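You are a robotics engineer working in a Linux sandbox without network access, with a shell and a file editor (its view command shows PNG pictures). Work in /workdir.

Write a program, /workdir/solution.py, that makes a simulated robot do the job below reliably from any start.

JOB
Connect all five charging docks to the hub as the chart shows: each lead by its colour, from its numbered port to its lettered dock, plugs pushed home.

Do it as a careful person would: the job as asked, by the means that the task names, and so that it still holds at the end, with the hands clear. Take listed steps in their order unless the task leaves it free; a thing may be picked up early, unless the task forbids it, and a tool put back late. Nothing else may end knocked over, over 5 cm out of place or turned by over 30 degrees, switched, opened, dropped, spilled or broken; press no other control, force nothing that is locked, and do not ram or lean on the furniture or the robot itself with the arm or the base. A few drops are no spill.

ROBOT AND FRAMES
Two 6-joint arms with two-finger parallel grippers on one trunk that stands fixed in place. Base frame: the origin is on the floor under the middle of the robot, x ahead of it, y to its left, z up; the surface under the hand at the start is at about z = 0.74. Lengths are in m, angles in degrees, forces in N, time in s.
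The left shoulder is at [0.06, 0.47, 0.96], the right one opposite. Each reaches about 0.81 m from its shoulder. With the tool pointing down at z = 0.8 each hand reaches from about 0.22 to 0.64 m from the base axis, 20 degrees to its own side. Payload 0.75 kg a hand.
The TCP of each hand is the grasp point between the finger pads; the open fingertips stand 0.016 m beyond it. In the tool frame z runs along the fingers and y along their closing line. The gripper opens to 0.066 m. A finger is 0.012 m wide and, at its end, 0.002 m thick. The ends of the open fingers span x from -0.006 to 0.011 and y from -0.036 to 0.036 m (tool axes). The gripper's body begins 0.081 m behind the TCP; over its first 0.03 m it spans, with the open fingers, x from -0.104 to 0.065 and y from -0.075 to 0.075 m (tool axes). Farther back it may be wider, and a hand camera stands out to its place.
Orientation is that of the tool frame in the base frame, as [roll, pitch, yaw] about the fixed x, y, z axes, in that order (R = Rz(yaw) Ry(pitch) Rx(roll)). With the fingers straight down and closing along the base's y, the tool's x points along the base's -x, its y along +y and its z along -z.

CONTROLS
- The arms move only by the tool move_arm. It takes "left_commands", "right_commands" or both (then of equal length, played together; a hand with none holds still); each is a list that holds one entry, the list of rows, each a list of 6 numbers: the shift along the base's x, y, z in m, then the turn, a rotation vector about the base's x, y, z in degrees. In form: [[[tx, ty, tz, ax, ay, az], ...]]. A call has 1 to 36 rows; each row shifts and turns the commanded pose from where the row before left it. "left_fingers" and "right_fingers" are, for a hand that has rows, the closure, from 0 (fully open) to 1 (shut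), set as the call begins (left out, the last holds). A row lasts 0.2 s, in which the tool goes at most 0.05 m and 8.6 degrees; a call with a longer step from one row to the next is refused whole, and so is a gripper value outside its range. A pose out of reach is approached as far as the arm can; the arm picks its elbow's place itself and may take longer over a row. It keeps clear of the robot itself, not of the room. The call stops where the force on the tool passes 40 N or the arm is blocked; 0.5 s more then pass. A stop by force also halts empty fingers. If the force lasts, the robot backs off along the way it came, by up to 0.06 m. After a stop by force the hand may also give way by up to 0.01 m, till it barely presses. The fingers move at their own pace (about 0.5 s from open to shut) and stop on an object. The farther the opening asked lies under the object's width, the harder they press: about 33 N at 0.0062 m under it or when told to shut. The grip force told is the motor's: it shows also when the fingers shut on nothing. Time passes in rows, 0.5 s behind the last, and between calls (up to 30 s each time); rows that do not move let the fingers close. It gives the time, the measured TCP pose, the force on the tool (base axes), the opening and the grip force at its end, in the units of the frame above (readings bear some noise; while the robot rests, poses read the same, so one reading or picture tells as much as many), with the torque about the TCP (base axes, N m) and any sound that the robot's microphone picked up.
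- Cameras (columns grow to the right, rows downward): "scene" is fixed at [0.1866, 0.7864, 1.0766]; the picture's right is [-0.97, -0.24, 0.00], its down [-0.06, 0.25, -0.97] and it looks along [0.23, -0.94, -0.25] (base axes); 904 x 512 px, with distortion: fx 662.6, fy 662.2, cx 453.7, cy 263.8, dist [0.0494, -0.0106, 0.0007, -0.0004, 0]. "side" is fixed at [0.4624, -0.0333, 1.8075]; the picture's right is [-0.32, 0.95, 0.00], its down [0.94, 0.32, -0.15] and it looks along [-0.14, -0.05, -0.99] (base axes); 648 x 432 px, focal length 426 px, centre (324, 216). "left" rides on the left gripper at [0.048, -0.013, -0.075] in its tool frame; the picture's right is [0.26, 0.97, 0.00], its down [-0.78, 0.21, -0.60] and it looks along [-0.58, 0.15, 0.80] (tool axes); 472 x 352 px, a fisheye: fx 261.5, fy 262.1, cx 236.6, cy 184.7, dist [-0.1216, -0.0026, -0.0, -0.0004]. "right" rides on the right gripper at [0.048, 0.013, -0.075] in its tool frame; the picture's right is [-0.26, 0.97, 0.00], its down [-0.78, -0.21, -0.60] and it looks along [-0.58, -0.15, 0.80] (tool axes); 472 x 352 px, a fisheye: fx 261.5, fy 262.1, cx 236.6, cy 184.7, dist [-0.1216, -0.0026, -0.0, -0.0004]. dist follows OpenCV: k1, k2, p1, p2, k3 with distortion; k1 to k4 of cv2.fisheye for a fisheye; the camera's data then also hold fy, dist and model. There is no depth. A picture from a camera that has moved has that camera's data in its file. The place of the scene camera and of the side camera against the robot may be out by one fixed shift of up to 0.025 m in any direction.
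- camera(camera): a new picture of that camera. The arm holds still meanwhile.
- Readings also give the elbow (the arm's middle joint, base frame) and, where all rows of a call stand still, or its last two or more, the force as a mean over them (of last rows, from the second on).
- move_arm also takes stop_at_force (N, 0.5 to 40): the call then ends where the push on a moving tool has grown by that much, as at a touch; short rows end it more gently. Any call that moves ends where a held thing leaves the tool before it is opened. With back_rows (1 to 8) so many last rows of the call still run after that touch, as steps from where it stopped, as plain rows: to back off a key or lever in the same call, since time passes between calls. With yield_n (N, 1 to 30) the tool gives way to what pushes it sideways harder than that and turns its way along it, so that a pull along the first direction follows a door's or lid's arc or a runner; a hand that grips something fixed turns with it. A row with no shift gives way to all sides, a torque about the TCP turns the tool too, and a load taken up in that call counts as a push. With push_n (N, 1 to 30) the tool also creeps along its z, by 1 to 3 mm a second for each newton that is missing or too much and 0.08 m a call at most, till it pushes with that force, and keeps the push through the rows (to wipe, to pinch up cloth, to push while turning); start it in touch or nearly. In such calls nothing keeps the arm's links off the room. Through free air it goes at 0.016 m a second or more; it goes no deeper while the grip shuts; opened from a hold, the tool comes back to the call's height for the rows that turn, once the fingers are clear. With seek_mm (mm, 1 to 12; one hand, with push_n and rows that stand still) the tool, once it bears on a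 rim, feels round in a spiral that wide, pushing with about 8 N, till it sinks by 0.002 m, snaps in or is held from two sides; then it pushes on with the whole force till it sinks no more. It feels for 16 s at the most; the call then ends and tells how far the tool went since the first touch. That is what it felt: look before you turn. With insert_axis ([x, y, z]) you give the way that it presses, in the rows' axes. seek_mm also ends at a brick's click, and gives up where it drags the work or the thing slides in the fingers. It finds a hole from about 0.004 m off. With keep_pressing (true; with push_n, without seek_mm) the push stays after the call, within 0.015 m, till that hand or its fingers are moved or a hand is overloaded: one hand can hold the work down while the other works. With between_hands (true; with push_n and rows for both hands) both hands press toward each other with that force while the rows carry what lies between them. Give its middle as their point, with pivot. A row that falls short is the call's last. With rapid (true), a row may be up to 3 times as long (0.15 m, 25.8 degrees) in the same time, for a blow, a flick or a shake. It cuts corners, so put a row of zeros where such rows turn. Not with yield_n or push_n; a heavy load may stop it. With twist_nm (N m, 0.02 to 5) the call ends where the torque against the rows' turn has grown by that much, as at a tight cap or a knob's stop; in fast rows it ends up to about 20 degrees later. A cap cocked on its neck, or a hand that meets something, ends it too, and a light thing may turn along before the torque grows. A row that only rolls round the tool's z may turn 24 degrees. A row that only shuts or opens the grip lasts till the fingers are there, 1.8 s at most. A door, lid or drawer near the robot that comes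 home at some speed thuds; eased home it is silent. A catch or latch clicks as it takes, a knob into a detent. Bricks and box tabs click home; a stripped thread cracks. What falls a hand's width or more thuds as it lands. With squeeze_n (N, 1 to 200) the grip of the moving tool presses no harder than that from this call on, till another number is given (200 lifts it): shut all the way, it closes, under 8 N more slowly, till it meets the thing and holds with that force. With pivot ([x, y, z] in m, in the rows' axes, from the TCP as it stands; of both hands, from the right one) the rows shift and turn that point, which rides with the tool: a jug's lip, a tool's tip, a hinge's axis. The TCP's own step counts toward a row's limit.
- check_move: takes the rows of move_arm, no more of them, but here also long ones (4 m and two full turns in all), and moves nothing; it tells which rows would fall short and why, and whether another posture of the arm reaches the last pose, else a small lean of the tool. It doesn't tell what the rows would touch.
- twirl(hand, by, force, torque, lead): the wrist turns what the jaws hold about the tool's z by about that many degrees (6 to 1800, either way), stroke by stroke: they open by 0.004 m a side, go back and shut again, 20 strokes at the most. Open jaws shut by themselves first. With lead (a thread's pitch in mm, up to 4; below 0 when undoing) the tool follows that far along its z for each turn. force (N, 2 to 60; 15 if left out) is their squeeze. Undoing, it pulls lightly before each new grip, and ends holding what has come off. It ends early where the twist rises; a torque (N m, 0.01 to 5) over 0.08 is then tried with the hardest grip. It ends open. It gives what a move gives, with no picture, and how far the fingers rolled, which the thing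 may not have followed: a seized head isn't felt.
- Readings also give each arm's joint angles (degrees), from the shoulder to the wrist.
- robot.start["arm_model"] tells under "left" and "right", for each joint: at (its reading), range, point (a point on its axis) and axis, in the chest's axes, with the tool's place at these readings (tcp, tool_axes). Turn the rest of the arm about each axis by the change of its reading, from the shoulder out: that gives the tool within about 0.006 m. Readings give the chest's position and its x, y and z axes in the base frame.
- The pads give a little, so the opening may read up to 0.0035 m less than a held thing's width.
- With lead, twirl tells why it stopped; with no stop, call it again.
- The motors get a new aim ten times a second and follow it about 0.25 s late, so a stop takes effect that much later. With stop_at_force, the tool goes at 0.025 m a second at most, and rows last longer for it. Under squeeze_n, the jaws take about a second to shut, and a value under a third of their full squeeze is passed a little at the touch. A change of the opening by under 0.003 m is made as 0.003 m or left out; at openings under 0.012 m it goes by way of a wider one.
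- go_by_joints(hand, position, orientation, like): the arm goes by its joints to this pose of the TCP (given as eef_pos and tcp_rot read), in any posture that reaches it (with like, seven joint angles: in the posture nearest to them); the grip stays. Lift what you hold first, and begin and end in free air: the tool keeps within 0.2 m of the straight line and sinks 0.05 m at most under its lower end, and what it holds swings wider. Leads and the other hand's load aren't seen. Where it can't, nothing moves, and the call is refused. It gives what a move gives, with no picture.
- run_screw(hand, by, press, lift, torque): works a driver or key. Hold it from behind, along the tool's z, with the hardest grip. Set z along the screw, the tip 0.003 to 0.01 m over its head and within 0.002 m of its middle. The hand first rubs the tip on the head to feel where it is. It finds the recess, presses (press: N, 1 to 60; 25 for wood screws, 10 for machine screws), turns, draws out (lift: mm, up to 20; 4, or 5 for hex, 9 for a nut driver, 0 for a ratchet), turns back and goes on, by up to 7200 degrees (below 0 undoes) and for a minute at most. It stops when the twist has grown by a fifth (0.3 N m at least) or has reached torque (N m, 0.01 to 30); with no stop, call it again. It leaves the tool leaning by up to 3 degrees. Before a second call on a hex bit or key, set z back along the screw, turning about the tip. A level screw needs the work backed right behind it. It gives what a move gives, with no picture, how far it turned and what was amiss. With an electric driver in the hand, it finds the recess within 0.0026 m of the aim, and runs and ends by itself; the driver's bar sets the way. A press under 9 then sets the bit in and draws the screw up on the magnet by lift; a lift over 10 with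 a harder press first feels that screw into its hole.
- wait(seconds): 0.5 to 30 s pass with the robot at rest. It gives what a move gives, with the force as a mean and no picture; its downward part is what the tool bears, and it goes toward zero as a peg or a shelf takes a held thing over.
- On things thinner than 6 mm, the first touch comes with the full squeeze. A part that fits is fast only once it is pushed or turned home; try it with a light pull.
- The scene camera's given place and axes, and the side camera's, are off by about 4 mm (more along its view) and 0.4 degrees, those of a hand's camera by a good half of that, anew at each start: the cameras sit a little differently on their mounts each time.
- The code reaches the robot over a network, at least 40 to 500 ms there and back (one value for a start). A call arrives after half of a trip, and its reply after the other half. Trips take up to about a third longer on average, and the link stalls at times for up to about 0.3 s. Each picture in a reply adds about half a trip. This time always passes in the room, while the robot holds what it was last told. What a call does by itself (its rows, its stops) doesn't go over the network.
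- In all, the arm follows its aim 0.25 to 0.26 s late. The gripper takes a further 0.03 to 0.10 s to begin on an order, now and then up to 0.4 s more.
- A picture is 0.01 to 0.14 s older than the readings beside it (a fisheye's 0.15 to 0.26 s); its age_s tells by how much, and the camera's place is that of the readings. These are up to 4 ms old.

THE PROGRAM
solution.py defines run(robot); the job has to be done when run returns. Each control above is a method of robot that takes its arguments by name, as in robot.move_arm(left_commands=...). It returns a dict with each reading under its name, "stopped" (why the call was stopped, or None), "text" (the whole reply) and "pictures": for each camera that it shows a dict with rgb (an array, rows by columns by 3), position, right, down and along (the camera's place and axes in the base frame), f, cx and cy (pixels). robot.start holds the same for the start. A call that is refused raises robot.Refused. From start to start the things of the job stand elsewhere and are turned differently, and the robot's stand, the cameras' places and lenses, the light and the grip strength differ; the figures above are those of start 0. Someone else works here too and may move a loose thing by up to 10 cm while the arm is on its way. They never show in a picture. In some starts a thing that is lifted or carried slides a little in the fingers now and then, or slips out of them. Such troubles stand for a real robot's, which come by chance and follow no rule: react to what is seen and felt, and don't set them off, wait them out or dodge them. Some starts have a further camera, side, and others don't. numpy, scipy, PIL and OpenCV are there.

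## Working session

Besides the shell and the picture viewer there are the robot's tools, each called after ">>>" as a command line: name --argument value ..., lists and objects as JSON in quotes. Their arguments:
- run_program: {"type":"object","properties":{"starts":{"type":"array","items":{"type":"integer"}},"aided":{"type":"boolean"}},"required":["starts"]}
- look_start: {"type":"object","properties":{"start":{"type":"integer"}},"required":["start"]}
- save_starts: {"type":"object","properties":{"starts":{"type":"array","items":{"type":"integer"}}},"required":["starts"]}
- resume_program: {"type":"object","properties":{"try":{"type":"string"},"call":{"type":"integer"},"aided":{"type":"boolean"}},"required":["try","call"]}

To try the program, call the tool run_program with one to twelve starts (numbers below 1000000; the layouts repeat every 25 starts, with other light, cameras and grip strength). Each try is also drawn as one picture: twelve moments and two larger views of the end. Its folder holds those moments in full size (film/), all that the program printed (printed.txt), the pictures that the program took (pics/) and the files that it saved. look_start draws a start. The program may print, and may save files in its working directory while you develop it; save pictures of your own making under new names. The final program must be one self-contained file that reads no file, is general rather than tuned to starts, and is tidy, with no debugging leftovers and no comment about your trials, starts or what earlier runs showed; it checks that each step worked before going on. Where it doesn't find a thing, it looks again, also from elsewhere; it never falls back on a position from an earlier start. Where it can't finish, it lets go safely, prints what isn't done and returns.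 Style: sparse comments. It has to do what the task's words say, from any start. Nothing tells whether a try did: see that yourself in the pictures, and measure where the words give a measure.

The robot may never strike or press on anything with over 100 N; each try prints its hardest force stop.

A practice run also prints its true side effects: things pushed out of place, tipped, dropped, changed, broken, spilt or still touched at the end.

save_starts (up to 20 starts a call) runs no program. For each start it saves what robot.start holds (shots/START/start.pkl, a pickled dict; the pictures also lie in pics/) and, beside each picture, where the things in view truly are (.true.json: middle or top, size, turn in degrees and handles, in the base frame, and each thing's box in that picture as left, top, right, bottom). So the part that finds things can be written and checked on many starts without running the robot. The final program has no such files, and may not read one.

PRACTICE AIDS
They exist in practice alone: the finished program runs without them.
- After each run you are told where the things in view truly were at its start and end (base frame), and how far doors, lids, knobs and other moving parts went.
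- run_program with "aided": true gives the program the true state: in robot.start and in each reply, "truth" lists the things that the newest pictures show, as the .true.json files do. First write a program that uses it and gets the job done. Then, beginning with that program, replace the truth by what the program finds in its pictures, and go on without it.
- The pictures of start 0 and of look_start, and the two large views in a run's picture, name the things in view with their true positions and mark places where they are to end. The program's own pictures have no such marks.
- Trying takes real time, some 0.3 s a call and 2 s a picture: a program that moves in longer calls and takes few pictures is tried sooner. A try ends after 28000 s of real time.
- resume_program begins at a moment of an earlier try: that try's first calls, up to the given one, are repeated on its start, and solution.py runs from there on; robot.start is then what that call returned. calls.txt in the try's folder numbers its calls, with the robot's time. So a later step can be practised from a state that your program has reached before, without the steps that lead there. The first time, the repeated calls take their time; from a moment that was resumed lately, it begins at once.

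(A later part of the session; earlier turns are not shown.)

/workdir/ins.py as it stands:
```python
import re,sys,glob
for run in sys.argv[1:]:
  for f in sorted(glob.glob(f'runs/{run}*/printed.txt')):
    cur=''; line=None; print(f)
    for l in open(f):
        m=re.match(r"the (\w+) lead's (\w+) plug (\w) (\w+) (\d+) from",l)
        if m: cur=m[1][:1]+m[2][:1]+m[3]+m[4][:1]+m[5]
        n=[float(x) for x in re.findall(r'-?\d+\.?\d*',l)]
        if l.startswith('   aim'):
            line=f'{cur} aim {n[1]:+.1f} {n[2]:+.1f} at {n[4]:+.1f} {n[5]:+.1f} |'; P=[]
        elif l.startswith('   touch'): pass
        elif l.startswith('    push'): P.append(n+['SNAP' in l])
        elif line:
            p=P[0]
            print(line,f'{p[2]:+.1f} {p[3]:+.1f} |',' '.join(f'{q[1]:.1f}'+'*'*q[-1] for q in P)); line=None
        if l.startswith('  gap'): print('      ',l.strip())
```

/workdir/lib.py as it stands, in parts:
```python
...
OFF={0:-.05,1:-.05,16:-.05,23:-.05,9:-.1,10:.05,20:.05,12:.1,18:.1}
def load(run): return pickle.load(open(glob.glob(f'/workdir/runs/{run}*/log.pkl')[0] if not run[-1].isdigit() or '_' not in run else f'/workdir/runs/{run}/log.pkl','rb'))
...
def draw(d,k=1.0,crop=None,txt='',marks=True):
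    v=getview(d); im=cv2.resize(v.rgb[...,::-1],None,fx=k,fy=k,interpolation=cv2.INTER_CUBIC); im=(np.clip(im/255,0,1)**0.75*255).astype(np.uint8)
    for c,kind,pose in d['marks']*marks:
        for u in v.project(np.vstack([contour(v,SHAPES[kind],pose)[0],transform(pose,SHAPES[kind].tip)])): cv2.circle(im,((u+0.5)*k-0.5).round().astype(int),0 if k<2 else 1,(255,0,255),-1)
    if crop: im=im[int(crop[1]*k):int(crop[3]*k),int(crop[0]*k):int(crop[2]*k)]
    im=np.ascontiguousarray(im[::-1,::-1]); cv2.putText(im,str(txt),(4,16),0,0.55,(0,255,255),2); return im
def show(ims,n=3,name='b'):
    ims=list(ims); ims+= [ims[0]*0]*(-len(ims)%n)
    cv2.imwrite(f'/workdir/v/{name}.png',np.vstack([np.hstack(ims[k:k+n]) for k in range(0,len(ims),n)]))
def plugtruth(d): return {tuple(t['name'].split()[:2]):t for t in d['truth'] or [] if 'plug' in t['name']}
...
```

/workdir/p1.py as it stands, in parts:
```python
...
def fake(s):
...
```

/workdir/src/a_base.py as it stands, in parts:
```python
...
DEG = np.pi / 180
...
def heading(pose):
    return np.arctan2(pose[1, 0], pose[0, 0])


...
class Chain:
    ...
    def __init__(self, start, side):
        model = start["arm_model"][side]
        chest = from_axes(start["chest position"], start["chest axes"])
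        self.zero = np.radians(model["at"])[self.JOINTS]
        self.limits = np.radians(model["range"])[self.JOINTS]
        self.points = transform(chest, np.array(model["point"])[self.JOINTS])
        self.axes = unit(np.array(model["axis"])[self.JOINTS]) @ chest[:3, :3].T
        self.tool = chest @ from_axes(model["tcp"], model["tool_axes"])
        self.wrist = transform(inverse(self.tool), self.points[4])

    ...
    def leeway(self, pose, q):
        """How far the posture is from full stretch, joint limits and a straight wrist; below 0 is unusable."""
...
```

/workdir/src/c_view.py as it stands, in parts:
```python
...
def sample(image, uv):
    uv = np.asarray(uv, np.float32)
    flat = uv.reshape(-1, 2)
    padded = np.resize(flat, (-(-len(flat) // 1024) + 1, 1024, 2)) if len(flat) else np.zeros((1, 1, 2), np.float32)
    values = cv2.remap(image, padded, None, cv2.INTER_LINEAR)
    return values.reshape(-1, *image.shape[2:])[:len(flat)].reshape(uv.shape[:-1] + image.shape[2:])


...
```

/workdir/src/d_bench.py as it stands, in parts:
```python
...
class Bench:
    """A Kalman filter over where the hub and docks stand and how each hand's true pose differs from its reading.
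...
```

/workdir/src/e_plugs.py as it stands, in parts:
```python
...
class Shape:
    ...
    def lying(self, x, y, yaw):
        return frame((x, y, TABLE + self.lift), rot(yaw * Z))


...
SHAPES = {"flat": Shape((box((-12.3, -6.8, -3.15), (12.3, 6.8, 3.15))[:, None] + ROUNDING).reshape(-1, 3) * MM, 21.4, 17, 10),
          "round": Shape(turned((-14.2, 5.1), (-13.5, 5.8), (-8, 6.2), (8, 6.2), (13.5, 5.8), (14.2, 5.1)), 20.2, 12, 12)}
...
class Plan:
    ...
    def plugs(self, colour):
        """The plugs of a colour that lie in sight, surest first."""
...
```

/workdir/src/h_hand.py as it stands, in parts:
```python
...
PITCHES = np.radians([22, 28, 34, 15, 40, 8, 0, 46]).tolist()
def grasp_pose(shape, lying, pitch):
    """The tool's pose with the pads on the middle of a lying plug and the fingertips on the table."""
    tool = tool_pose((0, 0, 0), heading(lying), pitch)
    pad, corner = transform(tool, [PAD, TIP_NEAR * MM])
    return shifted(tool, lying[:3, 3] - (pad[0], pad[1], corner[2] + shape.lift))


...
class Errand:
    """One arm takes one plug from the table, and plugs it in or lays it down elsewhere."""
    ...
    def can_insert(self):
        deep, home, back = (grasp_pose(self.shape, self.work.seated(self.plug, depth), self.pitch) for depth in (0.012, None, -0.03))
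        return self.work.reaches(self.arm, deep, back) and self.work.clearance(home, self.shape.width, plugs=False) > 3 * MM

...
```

```bash
cd /workdir; grep -n -B8 -A2 "17.7 mm" runs/014_start0/printed.txt | head -24 | cut -c1-150; echo; grep -n -B3 -E "not where|not right|come down" runs/014_start3/printed.txt | grep -v "plan\|--" | cut -c1-130
```

```text
338-plan 16.9 rf bf br(305,88,60) br wr gf(305,28,-15) gr(305,88,15) gf gr over ry wy
339-the red lead's flat plug 2 right 28 from [311.  17. 745.] 12 via None
340-      [view 97 call 409 t 641 right fit 0.69]
341-  locate flat score 0.86 det 5.6 share 0.73 clutter 0 [311.8  19.1 745.7] 13.0 moved [0.8 2.1 0.7]
342-      [view 98 call 411 t 643 right fit 0.61]
343-  locate flat score 0.86 det 7.5 share 0.64 clutter 0 [311.2  19.1 746.6] 12.7 moved [-1.8  0.1  1.6]
344-  down [0.9 0.  0.9] [-2.  -5.6  6.6]
345-      [view 99 call 417 t 651 right fit 0.65]
346:the grip on the red lead's flat plug is not right (17.7 mm)
347-plan 18.6 rf wr(410,-272,-30) bf br(305,68,60) wr br gf(305,18,-15) gr(305,88,15) gf gr over ry wy
348-the red lead's flat plug 2 right 28 from [314.  19. 745.] 12 via None
349-      [view 100 call 419 t 656 right fit 0.66]
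350-  locate flat score 0.86 det 5.6 share 0.70 clutter 0 [311.6  18.8 746.1] 12.7 moved [-2.4 -0.2  1.1]
351-      [view 101 call 421 t 658 right fit 0.59]
352-  locate flat score 0.86 det 7.5 share 0.60 clutter 0 [311.2  18.4 746.6] 12.6 moved [-1.8 -0.6  1.6]
353-  down [-0.3  1.   0.8] [-2.3 -4.   4.1]
354-      [view 102 call 427 t 666 right fit 0.63]
355:the grip on the red lead's flat plug is not right (17.7 mm)
356-plan 20.0 wr(410,-272,-30) bf rf br(305,88,60) br wr gf(305,18,-15) gr(305,88,15) gf gr over ry wy
357-the white lead's round plug E right 22 from [ 386. -272.  745.] -39 via (array([ 410., -272.]), -30)
--
388-plan 21.1 rf gf(305,58,0) gr(305,118,45) br(305,-12,30) gf bf wr gr br over ry wy
389-the red lead's flat plug 2 right 28 from [313.  19. 745.] 15 via None
390-      [view 115 call 463 t 723 right fit 0.69]

114-the red lead's flat plug 2 left 22 from [402. 104. 745.] -12 via None
115-      [view 39 call 144 t 274 left fit 0.62]
116:the red lead's flat plug is not where it was
177-the red lead's round plug A left 22 from [365.  26. 746.] -20 via (array([385., 331.]), 30)
178-      [view 61 call 222 t 418 left fit 0.88]
179:the red lead's round plug is not where it was
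225-  locate flat score 0.67 det 8.7 share 0.79 clutter 123 [411.3  30.3 746.3] 26.6 moved [-1.7 -1.7  1.3]
226-  down [-1.1 -1.4  0.2] [-5.2  6.7  4.1]
227-      [view 92 call 312 t 632 left fit 0.42]
228:the grip on the red lead's flat plug is not right (2.3 mm)
269-  locate flat score 0.79 det 7.6 share 0.82 clutter 0 [ 318.5 -388.7  745. ] -23.7 moved [-0.5  0.3  0. ]
270-  down [ 0.2 -0.3  0.1] [-15.6  -2.8  27.2]
271-      [view 107 call 365 t 724 right fit 0.63]
272:the grip on the blue lead's flat plug is not right (21.2 mm)
352-the green lead's round plug D right 22 from [322.   0. 746.] -32 via None
353-      [view 128 call 461 t 884 right fit 0.53]
354:the green lead's round plug is not where it was
391-the blue lead's flat plug 4 right 22 from [ 321. -389.  745.] -24 via None
392-      [view 140 call 503 t 951 right fit 0.52]
393:the blue lead's flat plug is not where it was
418-the blue lead's flat plug 4 right 22 from [ 262. -202.  745.] -57 via None
419-      [view 152 call 539 t 1014 right fit 0.45]
420:the blue lead's flat plug is not where it was
427-  locate flat score 0.72 det 7.8 share 0.71 clutter 45 [ 257.  -139.7  745.4] -84.2 moved [-0.   1.3  0.4]
428-  down [ 0.7 -2.3 13.1] [-1.3 -1.   2.2]
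429-      [view 156 call 550 t 1034 right fit 0.46]
430:the fingers have come down on something beside the blue lead's flat plug
443-the blue lead's flat plug 4 right 22 from [ 257. -140.  745.] -84 via None
444-      [view 162 call 569 t 1074 right fit 0.38]
445:the blue lead's flat plug is not where it was
470-the blue lead's flat plug 4 right 22 from [259. -99. 745.] -85 via None
471-      [view 170 call 599 t 1131 right fit 0.46]
472:the blue lead's flat plug is not where it was
498-the blue lead's flat plug 4 left 22 from [368. -20. 745.] -93 via (array([320., -29.]), -60)
499-      [view 182 call 634 t 1202 left fit 0.72]
500:the blue lead's flat plug is not where it was
```

```bash
cd /workdir; cat > /tmp/x.py <<'EOF'
exec(open('/workdir/lib.py').read())
A=load('014_start0'); B=load('014_start3')
show([draw(A['views'][i],1,None,f'0:{i}') for i in (97,98,99)]+[draw(B['views'][i],1,None,f'3:{i}') for i in (39,61,91,106,128,140)],3)
for i,k in ((97,('red','flat')),(99,('red','flat'))): print(plugtruth(A['views'][i]).get(k))
for i,k in ((39,('red','flat')),(61,('red','round')),(106,('blue','flat')),(128,('green','round')),(140,('blue','flat'))): print(i,plugtruth(B['views'][i]).get(k))
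EOF
python3 /tmp/x.py
```

```text
{'name': 'red flat plug', 'centre': [0.311, 0.016, 0.747], 'size': [0.017, 0.01, 0.047], 'yaw': -78.0, 'tilt': 90, 'foot_top_z': [0.74, 0.754]}
{'name': 'red flat plug', 'centre': [0.312, 0.015, 0.747], 'size': [0.017, 0.01, 0.047], 'yaw': -78.0, 'tilt': 90, 'foot_top_z': [0.74, 0.755]}
39 {'name': 'red flat plug', 'centre': [0.404, 0.024, 0.746], 'size': [0.017, 0.01, 0.047], 'yaw': -63.0, 'tilt': 85, 'foot_top_z': [0.739, 0.753]}
61 {'name': 'red round plug', 'centre': [0.377, -0.005, 0.746], 'size': [0.012, 0.012, 0.048], 'yaw': -43.0, 'tilt': 90, 'foot_top_z': [0.74, 0.753]}
106 {'name': 'blue flat plug', 'centre': [0.311, -0.395, 0.745], 'size': [0.017, 0.01, 0.047], 'yaw': -114.0, 'tilt': 90, 'foot_top_z': [0.74, 0.75]}
128 {'name': 'green round plug', 'centre': [0.315, -0.035, 0.746], 'size': [0.012, 0.012, 0.048], 'yaw': -151.0, 'tilt': 90, 'foot_top_z': [0.739, 0.753]}
140 {'name': 'blue flat plug', 'centre': [0.254, -0.21, 0.745], 'size': [0.017, 0.01, 0.047], 'yaw': -149.0, 'tilt': 90, 'foot_top_z': [0.74, 0.75]}
```

View /workdir/v/b.png

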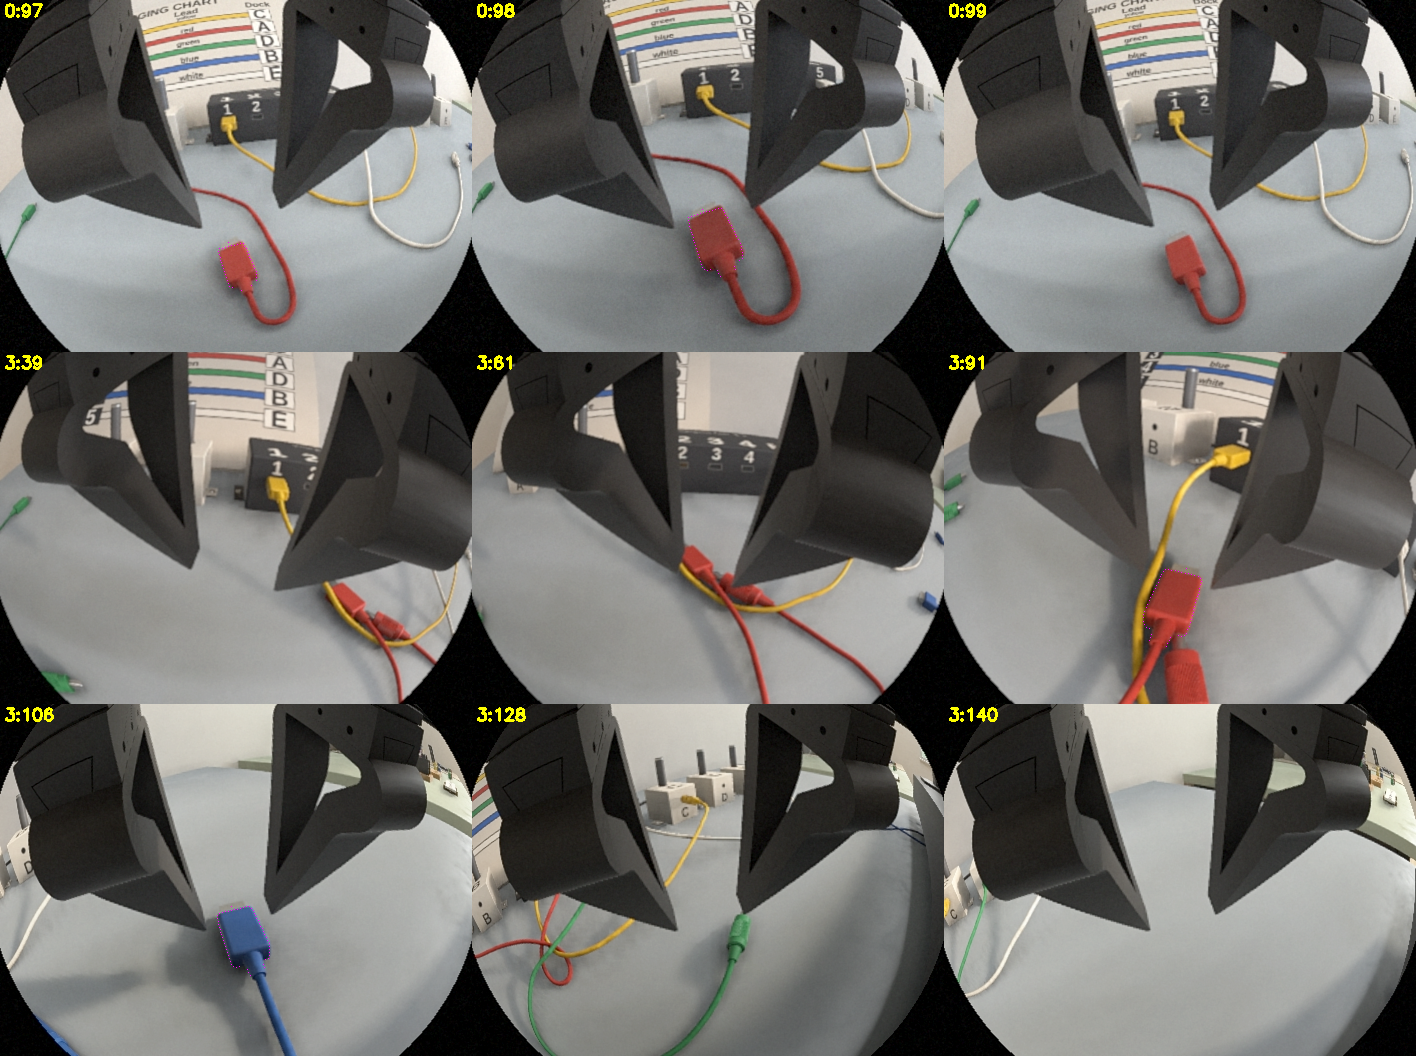

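```bash
cd /workdir; cat > /tmp/x.py <<'EOF'
exec(open('/workdir/p1.py').read().split("if __name__")[0])
job=fake(2); L,R=job.arms
print(np.degrees(L.chain.limits).T, np.degrees(R.chain.limits).T)
for x,y in ((0.33,-0.35),(0.33,-0.15),(0.33,0.0),(0.33,0.06),(0.33,0.12),(0.45,-0.35),(0.45,-0.1),(0.45,0),(0.25,-0.3),(0.25,0)):
    s=''
    for yaw in range(-180,180,15):
        ok=[p for p in (0,8,15,22,28,34) if R.chain.leeway(grasp_pose(SHAPES['round'],SHAPES['round'].lying(x,y,yaw*DEG),p*DEG),R.rest)>0]
        s+=f'{(str(ok[0])+"-"+str(ok[-1])) if ok else "":>6}'
    print(x,y,s)
print(' '*9,''.join(f'{y:>6}' for y in range(-180,180,15)))
for y in (-0.08,-0.05,-0.02,0,0.02,0.04,0.06):
    p=job.plugs[0]; job.bench.state[2*Bench.SIZE+1]=0; p.offset=np.array([0,y,0.0321])
    print(y,[round(q/DEG) for q in PITCHES if Errand(job,R,p,q).can_insert()])
print([s for s in range(25) if 'side' in pickle.load(open(f'shots/{s}/start.pkl','rb'))['pictures']])
for s in range(25):
    job=fake(s); o=OFF.get(s,0)
    print(s,f'{o:+.2f}',' '.join(f'{p.colour[0]}{p.kind[0]}{p.last[0]*100:.0f},{(p.last[1]-o)*100:+03.0f},{heading(p.seen.pose)/DEG:+03.0f}' for p in sorted(job.plugs,key=lambda p:-p.last[1])))
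EOF
python3 /tmp/x.py
```

```text
[[-175. -104.    2. -175. -105. -175.]
 [ 175.   70.  178.  175.  126.  175.]] [[-175. -104.    2. -175. -105. -175.]
 [ 175.   70.  178.  175.  126.  175.]]
0.33 -0.35   0-28              0-22  0-34  0-34  0-34  0-34  0-34  0-34  0-34  0-34  0-28   0-8   0-8  0-28  0-34  0-34  0-34  0-34  0-34  0-34  0-34  0-34
0.33 -0.15   0-34  0-34  0-34              0-34  0-34  0-34  0-34  0-34  0-34  0-34  0-34  0-34  0-34  0-15  0-15  0-34  0-34  0-34  0-34  0-34  0-34  0-34
0.33 0.0   0-15  0-15   0-8   0-8         0-8   0-8  0-15  0-15  0-28  0-34  0-34  0-34  0-34  0-34  0-34  0-28  0-34  0-34  0-34  0-34  0-34  0-34  0-28
0.33 0.06                                                                           8-34  8-34  8-34  8-34  8-34  8-34  8-34  8-34  8-34 15-34            
0.33 0.12                                                                                      28-34 22-34 22-34 22-34 28-34 34-34                        
0.45 -0.35   0-28         0-0  0-34  0-34  0-34  0-34  0-34  0-34  0-34  0-34  0-34  0-34  0-15  0-15  0-34  0-34  0-34  0-34  0-34  0-34  0-34  0-34  0-34
0.45 -0.1   0-15   0-8   0-8         0-8  0-15  0-15  0-22  0-28  0-34  0-34  0-34  0-34  0-34  0-28  0-28  0-34  0-34  0-34  0-34  0-34  0-34  0-28  0-15
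0.45 0                                                                    34-34 15-34 15-34 15-34 15-34 15-34 15-34 15-34 22-34                        
0.25 -0.3   0-34  0-28   0-0         0-8  0-34  0-34  0-34  0-34  0-34  0-34  0-34  0-28  0-28   0-0   0-0  0-22  0-28  0-34  0-34  0-34  0-34  0-34  0-34
0.25 0   0-34  0-28  0-22  0-22              0-22  0-22  0-28  0-34  0-34  0-34  0-34  0-34  0-34  0-34  0-28  0-22  0-34  0-34  0-34  0-34  0-34  0-34
            -180  -165  -150  -135  -120  -105   -90   -75   -60   -45   -30   -15     0    15    30    45    60    75    90   105   120   135   150   165
-0.08 [22, 28, 34, 15, 40, 8, 46]
-0.05 [22, 28, 34, 15, 40, 46]
-0.02 [28, 34, 40, 46]
0 [34, 40, 46]
0.02 []
0.04 []
0.06 []
[0, 1, 2, 3, 4, 5, 6, 7, 8, 9, 10, 11, 12, 13, 14, 15, 16, 17, 18, 19, 20, 21, 22, 23, 24]
0 -0.05 gf39,+34,+05 gr39,+25,+05 rf41,+17,-19 rr38,+09,-19 yf43,+01,-13 yr41,-08,-14 wf41,-13,-15 wr39,-22,-15 bf37,-29,+09 br38,-38,+09
1 -0.05 gf44,+27,-28 gr39,+19,-28 rf47,+18,-21 rr45,+10,-18 yf47,+05,-32 yr42,-03,-32 wf40,-16,-03 wr39,-25,-03 bf45,-36,-19 br42,-44,-19
2 +0.00 gf40,+29,-08 gr38,+20,-08 rf43,+12,-19 rr40,+03,-19 yf44,-01,+07 yr46,-10,+07 wf44,-21,+08 wr46,-30,+08 bf43,-34,+23 br47,-42,+23
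3 +0.00 gf48,+38,-07 gr47,+29,-07 rf38,+10,-16 yf48,+10,-14 rr36,+02,-18 yr47,+01,-10 wf44,-18,+18 wr46,-26,+17 bf47,-34,-30 br42,-41,-32
4 +0.00 gf40,+21,+02 rf47,+14,-09 gr40,+12,+02 rr46,+06,-09 yf41,-02,+05 yr42,-11,+05 wf41,-16,+16 wr43,-24,+13 bf38,-32,-18 br36,-41,-22
5 +0.00 gf51,+34,-27 gr47,+26,-27 rf41,+14,+09 rr42,+05,+09 yf43,+00,+15 yr45,-09,+15 wf45,-14,+00 bf38,-22,-21 wr45,-23,+00 br35,-30,-21
6 +0.00 gf44,+33,-38 gr39,+26,-38 rf37,+13,+27 rr41,+05,+27 yf40,-01,+29 wf34,-07,+37 yr44,-09,+29 wr39,-14,+37 bf45,-33,-33 br40,-40,-33
7 +0.00 gf40,+26,-04 gr40,+17,-04 rf44,+14,+07 yf43,+09,+06 rr46,+05,+05 yr44,+00,+05 wf44,-07,+06 wr45,-16,+06 bf44,-34,-19 br41,-42,-19
8 +0.00 gf48,+32,-29 gr44,+24,-29 rf40,+04,+22 yf46,-01,-01 rr43,-04,+28 yr46,-10,+09 wf36,-18,+32 wr41,-26,+32 bf46,-31,+11 br47,-40,+11
9 -0.10 gf42,+25,+30 gr47,+17,+30 rf46,+04,-16 yf46,-01,-06 rr44,-05,-18 yr45,-10,-06 wf43,-14,-05 wr42,-23,-05 bf40,-31,+33 br44,-38,+33
10 +0.05 gf37,+31,+34 gr42,+23,+34 rf39,+12,-02 yf45,+03,-14 rr39,+02,-03 yr46,-06,-03 wf37,-15,+13 wr39,-24,+13 bf48,-34,+05 br49,-43,+05
11 +0.00 gf41,+30,+40 gr47,+23,+38 rf46,+14,-22 rr42,+06,-26 yf41,-02,-06 yr40,-11,-06 wf48,-12,+04 wr48,-21,+04 bf35,-22,+23 br39,-30,+23
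12 +0.10 gf45,+34,-19 gr42,+26,-19 rf37,+13,-02 yf44,+10,+20 rr37,+02,-08 yr47,+02,+23 wf46,-14,-17 wr44,-22,-17 bf41,-35,-02 br40,-44,-02
13 +0.00 gf42,+28,+17 gr46,+20,+20 rf44,+13,-30 rr39,+05,-30 yf43,-03,+23 yr46,-12,+23 wf38,-17,+31 wr42,-25,+31 bf40,-36,+21 br44,-44,+21
14 +0.00 gf40,+30,+29 gr44,+22,+29 rf37,+12,+19 rr39,+04,+13 yf44,-03,-11 yr42,-12,-10 wf40,-18,-26 wr36,-26,-26 bf43,-30,-34 br38,-38,-35
15 +0.00 gf49,+20,-02 rf41,+17,+07 gr48,+11,-02 rr42,+08,+06 yf42,+02,+12 yr44,-07,+11 wf43,-15,-29 wr38,-22,-31 bf45,-37,-35 br40,-44,-35
16 -0.05 gf49,+38,-05 gr49,+29,-05 rf46,+12,-03 rr46,+03,-03 yf43,-04,+02 yr44,-13,+02 wf37,-18,+17 wr40,-26,+17 bf40,-36,+21 br44,-44,+21
17 +0.00 gf40,+34,+07 gr41,+25,+07 rf44,+16,-12 yf49,+11,-15 rr42,+07,-15 yr45,+03,-20 wf45,-12,+03 wr46,-21,+03 bf38,-34,-14 br36,-43,-14
18 +0.10 gf47,+20,-28 gr42,+12,-28 rf47,+03,+03 yf48,-01,-04 rr48,-06,+01 yr47,-10,-04 wf47,-20,-02 bf40,-20,-09 wr46,-29,-02 br38,-29,-09
19 +0.00 gf42,+36,+25 gr46,+28,+25 rf37,+14,+26 rr41,+06,+26 yf39,-02,+17 yr42,-10,+17 wf46,-14,-01 bf39,-22,-09 wr46,-23,-01 br36,-31,-11
20 +0.05 gf42,+33,-12 gr40,+24,-12 rf38,+15,+11 rr39,+06,+11 yf43,-04,+16 yr46,-13,+16 wf49,-23,-18 bf34,-29,+33 wr46,-32,-18 br39,-36,+33
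21 +0.00 gf50,+36,-27 gr46,+28,-27 rf46,+14,+03 rr47,+04,+03 yf42,-04,+15 yr45,-13,+15 wf44,-17,+18 wr47,-26,+18 bf42,-31,+10 br44,-40,+10
22 +0.00 gf35,+31,+35 gr40,+24,+32 rf41,+15,-27 rr34,+08,-34 yf41,-02,-10 yr39,-10,-10 wf39,-18,+25 wr43,-26,+25 bf34,-34,+30 br39,-42,+30
23 -0.05 gf48,+36,-32 gr43,+28,-32 rf45,+12,+01 rr45,+03,+01 yf42,-02,-02 yr42,-11,-02 wf46,-22,+19 bf34,-23,+26 br38,-31,+29 wr49,-31,+18
24 +0.00 gf41,+23,+36 gr47,+15,+36 rf40,+12,-17 rr38,+04,-17 yf44,-03,-13 yr42,-12,-13 wf39,-16,+13 bf46,-21,-09 wr43,-25,+10 br44,-30,-06
```

```bash
cd /workdir; for s in 2 10; do echo == $s; grep -E "^(the|crossing|not done)|!!" runs/014_start$s/printed.txt | sed -e "s/the \(.\)[a-z]* lead's \(.\)[a-z]* plug/\1\2/; s/array//; s/ via None//" | cut -c1-90 | head -42; done
```

```text
== 2
wf 5 right 22 from [ 449. -206.  745.] 9 via (([ 421., -215.]), 30)
rr A left 22 from [406.  35. 746.] -19 via (([316.,  55.]), -60)
yf 1 right 22 from [449. -13. 745.] 12 via (([421.,  15.]), 15)
yr C right 22 from [ 460. -102.  746.] 4
bf 4 right 15 from [ 437. -338.  745.] 21 via (([ 316., -325.]), 60)
wf 5 right 22 from [ 422. -216.  745.] 25
yf 1 left 22 from [421.  17. 745.] 19
yf has to be taken another way
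yf 1 left 15 from [422.  15. 745.] 39
rf 2 left 22 from [434. 118. 745.] -19
rf does not go into its socket
wr E right 22 from [ 462. -294.  746.] 12
gr D left 22 from [389. 200. 746.] -13 via (([316.,  -5.]), -45)
gf 3 left 40 from [401. 287. 745.] -8
gr D right 22 from [316.  -7. 746.] -52
br B right 15 from [ 472. -418.  746.] 5 via (([316., -35.]), 0)
br B right 22 from [315. -35. 746.] 68 via (([316., -35.]), -15)
bf 4 right 22 from [ 315. -325.  745.] 59
bf is not where it was
bf 4 right 22 from [ 410. -252.  745.] -17
rr A left 22 from [312.  23. 746.] -67
br B right 22 from [309. -30. 746.] 44 via (([316.,  45.]), 60)
br B left 22 from [316.  46. 746.] 60 via (([316.,  45.]), 45)
br B left 22 from [315.  45. 746.] 51 via (([316.,  45.]), 45)
br B left 22 from [313.  44. 746.] 51 via (([316.,  45.]), 45)
br B left 22 from [314.  44. 746.] 52 via (([316.,  45.]), 45)
br B left 22 from [315.  43. 746.] 52 via (([316.,  45.]), 45)
br B left 22 from [314.  45. 746.] 51 via (([316.,  45.]), 45)
br B left 22 from [314.  44. 746.] 51 via (([316.,  45.]), 45)
br B left 22 from [314.  45. 746.] 51 via (([316.,  45.]), 45)
br B left 22 from [315.  44. 746.] 48 via (([316.,  45.]), 45)
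br B left 22 from [314.  46. 746.] 52 via (([316.,  45.]), 45)
br B left 22 from [314.  44. 746.] 51 via (([316.,  45.]), 45)
br B left 22 from [315.  44. 746.] 51 via (([316.,  45.]), 45)
br B left 22 from [315.  43. 746.] 51 via (([316.,  45.]), 60)
br B left 22 from [315.  44. 746.] 60 via (([316.,  45.]), 45)
br B left 22 from [314.  44. 746.] 51 via (([316.,  45.]), 45)
br B left 22 from [315.  44. 746.] 51 via (([316.,  45.]), 45)
br B left 22 from [315.  45. 746.] 51 via (([316.,  45.]), 45)
br B left 22 from [315.  45. 746.] 51 via (([316.,  45.]), 45)
br B left 22 from [314.  46. 746.] 51 via (([316.,  45.]), 45)
br B left 22 from [313.  44. 746.] 52 via (([316.,  45.]), 45)
== 10
crossing yellow red -22
yf 1 left 22 from [456.  77. 745.] -12
gr D left 8 from [421. 280. 746.] 32 via (([313., 259.]), -30)
wf 5 right 22 from [ 372. -103.  745.] 12 via (([313., -51.]), 30)
yr C right 22 from [462. -15. 746.] -5
wf 5 right 22 from [313. -52. 745.] 31
rr A left 22 from [392.  72. 746.] -3
br B right 15 from [ 487. -385.  746.] 4 via (([ 418., -301.]), -60)
gf 3 left 28 from [366. 355. 745.] 0 via (([313., 319.]), 0)
bf 4 right 40 from [ 476. -289.  745.] -37
br B right 22 from [ 417. -304.  746.] -33 via (([313., -91.]), -60)
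wr E right 22 from [ 390. -189.  746.] 12
rf 2 left 22 from [390. 162. 745.] 0 via (([418., 379.]), 15)
rr A left 22 from [398.  54. 746.] -7
rf 2 left 22 from [420. 375. 745.] 32 via (([418., 359.]), 30)
the grip on rf is not right (25.3 mm)
br B right 22 from [314. -95. 746.] -49 via (([ 313., -101.]), -60)
rr A left 22 from [385.  38. 746.] -71
br B right 22 from [ 313. -102.  746.] -63 via (([ 313., -101.]), -60)
rr A left 22 from [385.  37. 746.] -72
br B right 22 from [ 313. -105.  746.] -68 via (([ 313., -101.]), -60)
rr A left 22 from [385.  38. 746.] -72
br B right 22 from [ 313. -102.  746.] -65 via (([ 313., -101.]), -60)
rr A left 22 from [385.  38. 746.] -72
br B right 22 from [ 313. -102.  746.] -65 via (([ 313., -101.]), -60)
rr A left 22 from [385.  37. 746.] -72
br B right 22 from [ 314. -102.  746.] -64 via (([ 313., -101.]), -60)
rr A left 22 from [385.  38. 746.] -72
br B right 22 from [ 313. -102.  746.] -65 via (([ 313., -101.]), -60)
rr A left 22 from [385.  38. 746.] -72
br B right 22 from [ 313. -103.  746.] -68 via (([ 313., -101.]), -60)
rr A left 22 from [385.  38. 746.] -72
br B right 22 from [313. -99. 746.] -65 via (([ 313., -101.]), -60)
rr A left 22 from [385.  38. 746.] -72
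br B right 22 from [ 312. -102.  746.] -65 via (([ 313., -101.]), -60)
rr A left 22 from [385.  38. 746.] -72
br B right 22 from [ 313. -102.  746.] -65 via (([ 313., -101.]), -60)
rr A left 22 from [385.  38. 746.] -72
br B right 22 from [ 313. -104.  746.] -68 via (([313., -81.]), -60)
rr A left 22 from [385.  38. 746.] -72
br B right 22 from [312. -81. 746.] -61 via (([313., -91.]), -60)
rf 2 left 22 from [420. 376. 745.] 36
```

```bash
cd /workdir; cat > /tmp/x.py <<'EOF'
exec(open('/workdir/lib.py').read())
ims=[]
for s in (3,4,18,24):
    st=pickle.load(open(f'shots/{s}/start.pkl','rb')); p=st['pictures']['side']
    x,y=np.mgrid[0.62:0.0:-0.0016,0.55:-0.55:-0.0016]
    P=(np.dstack([x,y,np.full(x.shape,0.742)])-p['position'])@np.array([p['right'],p['down'],p['along']]).T
    im=sample(p['rgb'].astype(np.float32),P[...,:2]/P[...,2:]*p['f']+(p['cx'],p['cy']))[...,::-1].astype(np.uint8).copy()
    for xx in (0.1,0.2,0.3,0.4,0.5): cv2.putText(im,str(xx),(0,int((0.62-xx)/0.0016)+4),0,0.4,(0,255,255),1)
    ims.append(im)
show(ims,2)
EOF
python3 /tmp/x.py; ls runs/014_start10/film
```

```text
00_0s.png
01_65s.png
02_124s.png
03_197s.png
04_310s.png
05_475s.png
06_734s.png
07_908s.png
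08_1121s.png
09_1381s.png
10_1790s.png
11_2170s.png
```

View /workdir/v/b.png

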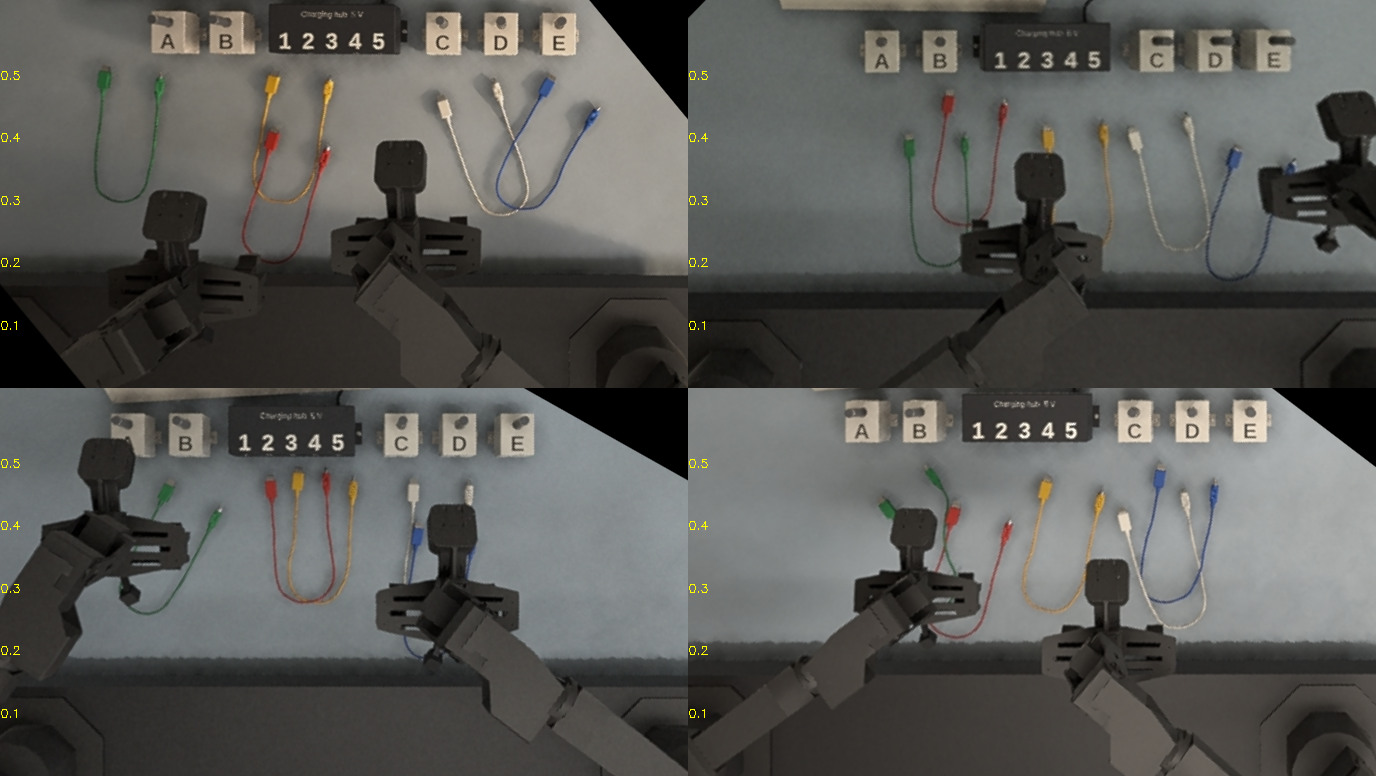

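```bash
cd /workdir; python3 -c "
import cv2,numpy as np
f=['runs/014_start10/film/05_475s.png','runs/014_start10/film/11_2170s.png']
import glob
f+=[sorted(glob.glob('runs/014_start2/film/*'))[k] for k in (3,11)]
ims=[cv2.imread(x) for x in f]; print([i.shape for i in ims])
ims=[cv2.resize(i[i.shape[0]//4:,:i.shape[1]*4//5],(720,382)) for i in ims]
cv2.imwrite('v/b.png',np.vstack([np.hstack(ims[:2]),np.hstack(ims[2:])]))"
```

```text
[(400, 640, 3), (400, 640, 3), (400, 640, 3), (400, 640, 3)]
```

View /workdir/v/b.png

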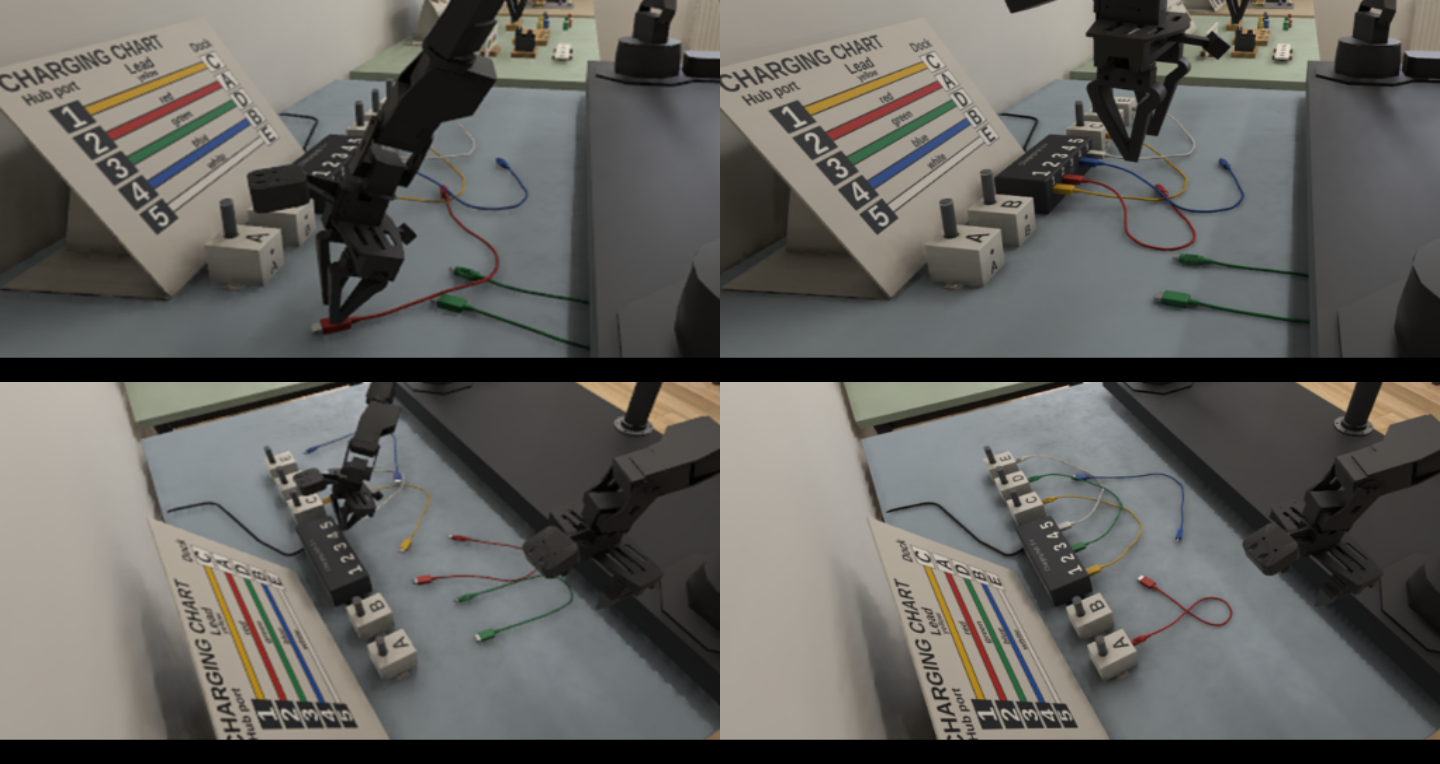

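```bash
cd /workdir; python3 ins.py 014_start2 014_start10 | grep -v gap; grep -h -B4 -A1 "stopped\|!!" runs/014_start10/printed.txt runs/014_start3/printed.txt | cut -c1-170 | head -40
```

```text
runs/014_start2/printed.txt
yrCr22 aim +0.0 +0.0 at +0.8 +0.0 | +0.4 -0.3 | -0.8 0.6 2.0 2.8 6.8*
wf5r22 aim +0.0 +0.0 at -0.3 -0.2 | +1.0 -1.4 | -1.0 -0.8
wf5r22 aim -0.2 +0.2 at +0.6 +0.9 | +2.3 -1.1 | -2.1 -1.8
wf5r22 aim -0.2 +0.8 at +0.2 -0.3 | +1.0 +0.9 | -1.2 2.2 3.1 3.8 7.6*
yf1l15 aim +0.0 +0.0 at +0.6 -0.5 | -0.9 -0.1 | -1.0 2.4 2.5 2.9 3.3 3.8 3.9 4.0 5.5
yf1l15 aim -0.5 +0.8 at -1.6 +1.2 | -2.7 -1.3 | -1.4 -1.2
yf1l15 aim -0.2 +0.5 at -0.8 +0.7 | -2.9 -2.0 | -1.2 -1.1
yf1l15 aim -0.2 +0.5 at -1.6 +0.0 | -3.1 -2.0 | -1.3 -1.3
yf1l15 aim -0.2 +0.5 at -0.8 +0.3 | -0.6 +0.3 | -0.7 2.3 2.6 3.2 3.4 7.5*
rf2l22 aim +0.0 +0.0 at -0.2 +0.7 | -2.8 -2.0 | -1.3 -0.8 -0.8
rf2l22 aim +0.0 +0.0 at -0.7 +0.9 | -1.6 -2.0 | -1.3 -1.2
rf2l22 aim +0.0 +0.0 at +0.4 -0.6 | -2.3 -1.8 | -1.2 -0.7 2.5 3.4 3.5 3.6 3.7 3.8 3.9
rf2l22 aim -0.2 -0.2 at -0.5 -0.1 | -2.4 -2.7 | -1.1 -0.9
rf2l22 aim -0.2 -0.2 at -2.6 +0.1 | -2.4 -2.8 | -1.5 -1.2
rf2l22 aim -0.2 -0.2 at +0.7 -1.1 | -2.0 -3.0 | -1.2 -1.1
rf2l22 aim -0.2 -0.2 at -0.7 -1.1 | -2.9 -2.9 | -1.2 -0.9 -0.8
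rf2l22 aim -0.2 -0.2 at -1.3 -0.4 | -0.7 -1.0 | -0.5 2.1 3.2 3.6 3.9 4.0 4.0 4.1 4.2
rf2l22 aim -0.2 -0.2 at +0.1 +0.2 | -0.4 -0.7 | 0.3 1.0 1.4 2.9 3.5 3.8 3.9 4.0 4.1
wrEr22 aim +0.0 +0.0 at +0.1 -0.7 | +0.9 -1.9 | -3.2 -1.4 -0.0 1.6 4.8 6.3*
gf3l40 aim +0.0 +0.0 at -0.9 -0.8 | -1.4 -4.1 | -3.2 -2.9 -2.8
gf3l40 aim +0.0 +0.0 at +0.8 -1.0 | -1.5 -0.4 | -2.3 -2.2
gf3l40 aim +0.0 +0.0 at +0.6 +0.7 | -2.0 +1.4 | -2.3 -1.8 2.7 2.8 5.8*
grDr22 aim +0.0 +0.0 at +2.1 +0.2 | +0.3 -0.6 | -0.4 0.1 1.7 2.5 7.2*
rrAl22 aim +0.0 +0.0 at -0.4 +0.1 | -1.4 -1.0 | -2.7 -0.8 1.5 6.0*
runs/014_start10/printed.txt
yf1l22 aim +0.0 +0.0 at -1.6 +2.1 | -2.7 -0.6 | -2.6 -2.7
yf1l22 aim +0.0 +0.0 at +0.9 -0.1 | -2.4 -2.1 | -2.7 -2.8
yf1l22 aim +0.0 +0.0 at +0.1 -0.6 | -1.8 -1.9 | -2.8 -2.9
yf1l22 aim +0.0 +0.0 at -0.4 +0.6 | -2.9 -2.2 | -2.7 -2.9
yf1l22 aim +0.0 +0.0 at -0.5 +0.3 | -2.4 -1.9 | -2.7 -2.7
yf1l22 aim +0.0 +0.0 at +0.7 +1.2 | +0.1 +0.6 | -1.3 0.6 0.9 1.5 5.9*
yrCr22 aim +0.0 +0.0 at +0.8 +0.3 | +0.6 -0.8 | -2.6 -0.0 2.0 6.5*
wf5r22 aim +0.0 +0.0 at -0.9 -1.5 | +0.4 -8.6 | -2.3 -2.0
wf5r22 aim +0.0 +0.0 at +0.0 +0.3 | +2.8 -1.6 | -1.9 -1.7
wf5r22 aim +0.0 +0.0 at +1.6 -1.3 | +3.3 -1.9 | -1.9 -1.7
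wf5r22 aim +0.0 +0.0 at +0.4 -0.2 | +2.6 -1.6 | -2.0 -1.8
wf5r22 aim +0.0 +0.0 at -0.5 +0.6 | +0.9 -0.4 | -1.5 0.6 2.4 3.2 3.4 7.2*
bf4r40 aim +0.0 +0.0 at +0.0 +0.3 | +3.7 -1.3 | -2.7 -2.4 -2.3
bf4r40 aim +0.0 +0.0 at +0.8 +0.0 | +2.6 -1.7 | -2.4 0.4 2.4 2.8 2.9 3.2 3.3 6.2*
wrEr22 aim +0.0 +0.0 at -0.9 -0.7 | +0.6 -1.5 | -3.4 -3.1
wrEr22 aim +0.0 +0.5 at +1.5 +0.6 | +0.1 -0.3 | -1.4 -0.3 0.1 0.8 5.3*
rf2l22 aim +0.0 +0.0 at +0.5 +0.1 | -2.6 -1.9 | -2.6 -2.5
rf2l22 aim +0.0 +0.0 at +0.4 -0.3 | -1.3 -0.2 | -1.9 1.3 1.8 6.3*
```

```bash
cd /workdir; awk '/^the red lead.s flat plug 2/{f=1} f&&/push/{print} /does not go/{exit}' runs/014_start2/printed.txt | tail -9; echo; awk '/^the yellow lead.s flat plug 1 left 15/{f=1} f&&/push/{print} f&&/gap/{exit}' runs/014_start2/printed.txt | sed -n '1,9p;16,30p'; echo; awk '/^the green lead.s flat plug 3 right/{f=1} f&&/push/{print} f&&/gap/{exit}' runs/014_start0/printed.txt | tail -9; grep -h "stopped\|blocked\|force" runs/014_start10/printed.txt | head; head -c 1500 runs/014_start10/calls.txt; grep -i -m5 "stop" runs/014_start10/calls.txt | cut -c1-300
```

```text
    push 4 [ 0.3 -0.4 -0.7] [-1.4 -3.6  1.1]  
    push 12 [ 1.  -0.1 -0.4] [-15.9   5.3  -2.6]  
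    push 16 [ 1.4 -0.4 -0.4] [-15.5  -0.3  -2.8]  
    push 19 [ 2.9 -0.6 -0.3] [-17.7  -0.4  -3.8]  
    push 22 [ 3.5 -0.8 -0.4] [-21.6   3.7  -2.3]  
    push 25 [ 3.8 -0.8 -0.5] [-22.5   3.9  -2.4]  
    push 28 [ 3.9 -0.9 -0.5] [-23.3   4.1  -2.5]  
    push 30 [ 4.  -0.6 -0.3] [-23.3   3.5  -2.1]  
    push 30 [ 4.1 -0.6 -0.3] [-23.3   2.9  -1.4]  

    push 4 [-1.  -0.9 -0.1] [-1.8 -4.7  4. ]  
    push 12 [2.4 0.  0.3] [-5.7 -6.3  0.1]  
    push 16 [ 2.5 -0.3  0.3] [-17.2   1.7  -4.6]  
    push 19 [ 2.9 -0.5  0.3] [-17.3  -1.   -3.5]  
    push 22 [ 3.3 -0.6  0.3] [-21.3   1.3  -3.8]  
    push 25 [ 3.8 -0.8  0.3] [-22.3   1.   -3.3]  
    push 28 [ 3.9 -0.8  0.3] [-22.5   2.1  -3.1]  
    push 30 [ 4.  -0.7  0.3] [-22.3   1.2  -3.6]  
    push 30 [ 5.5 -0.5  0.6] [-17.   -1.5  -5.6]  
    push 4 [-0.7 -0.6  0.3] [-3.  -1.6  2.4]  
    push 12 [2.3 0.  0.2] [-6.9 -5.1  0.1]  
    push 16 [ 2.6 -0.3  0.3] [-17.9   2.6  -2.2]  
    push 19 [ 3.2 -0.9  0.3] [-18.   -0.8  -4.2]  
    push 22 [ 3.4 -0.9  0.3] [-21.3   0.9  -3.5]  
    push 25 [ 7.5 -0.4  0.5] [-17.6  -1.4  -6.6] SNAP 

    push 4 [-1.7  1.3  0.3] [-4.3  2.1  4.3]  
    push 12 [ 1.5 -0.2  0.2] [-7.   6.7 -0.3]  
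    push 16 [ 2.5 -0.3 -0. ] [-17.3  -0.6  -4.1]  
    push 19 [ 2.6 -0.2 -0.1] [-20.4  -1.3  -2.8]  
    push 22 [ 2.8 -0.3 -0.1] [-19.4   0.1  -1.7]  
    push 25 [ 2.9 -0.3  0. ] [-20.4  -0.8  -2.6]  
    push 28 [ 3.1 -0.3  0. ] [-19.9  -0.7  -2.1]  
    push 30 [ 5.3 -0.4  0.2] [-16.3   2.8  -5.3]  
    push 30 [ 6.8 -0.7  0.4] [-17.1   1.5  -5.7] SNAP 
1 3.0 s move_arm
2 3.1 s camera
3 6.2 s move_arm
4 6.2 s camera
5 9.9 s move_arm
6 10.0 s camera
7 14.5 s move_arm
8 14.6 s camera
9 18.2 s move_arm
10 18.2 s camera
11 22.2 s move_arm
12 22.3 s camera
13 25.6 s move_arm
14 25.6 s camera
15 28.2 s move_arm
16 31.8 s move_arm
17 31.9 s camera
18 35.2 s move_arm
19 35.3 s camera
20 39.0 s move_arm
21 39.1 s camera
22 42.6 s move_arm
23 42.7 s camera
24 46.1 s move_arm
25 49.9 s move_arm
26 50.0 s camera
27 64.5 s move_arm
28 64.6 s camera
29 66.4 s move_arm
30 66.5 s camera
31 68.0 s move_arm
32 69.1 s move_arm
33 70.1 s move_arm
34 71.7 s move_arm
35 71.8 s camera
36 73.8 s move_arm
37 73.8 s camera
38 75.6 s move_arm
39 75.7 s camera
40 76.9 s move_arm
41 78.1 s move_arm
42 79.3 s move_arm
43 80.5 s move_arm
44 81.6 s move_arm
45 82.8 s move_arm
46 84.0 s move_arm
47 84.1 s camera
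48 85.3 s move_arm
49 86.3 s move_arm
50 87.5 s move_arm
51 88.7 s move_arm
52 89.9 s move_arm
53 91.1 s move_arm
54 92.2 s move_arm
55 92.3 s camera
56 93.5 s move_arm
57 94.5 s move_arm
58 95.6 s move_arm
59 96.8 s move_arm
60 98.0 s move_arm
61 99.4 s move_arm
62 100.6 s move_arm
63 100.7 s camera
64 101.8 s move_arm
65 102.8 s move_arm
66 104.0 s move_arm
67 105.2 s move_arm
68 106.3 s move_arm
69 107.5 s move_arm
70 108.7 s move_arm
71 108.8 s camera
72 109.9 s move_arm
73 111.0 s move_arm
74 112.2 s move_arm
75 113.3 s move_arm
76 114.5 s move_arm
77 115.7 s move_arm
78 116.9 s move_arm
79 117.0 s camera
80 118.1 s move_arm
81 119.1 s move_arm
```

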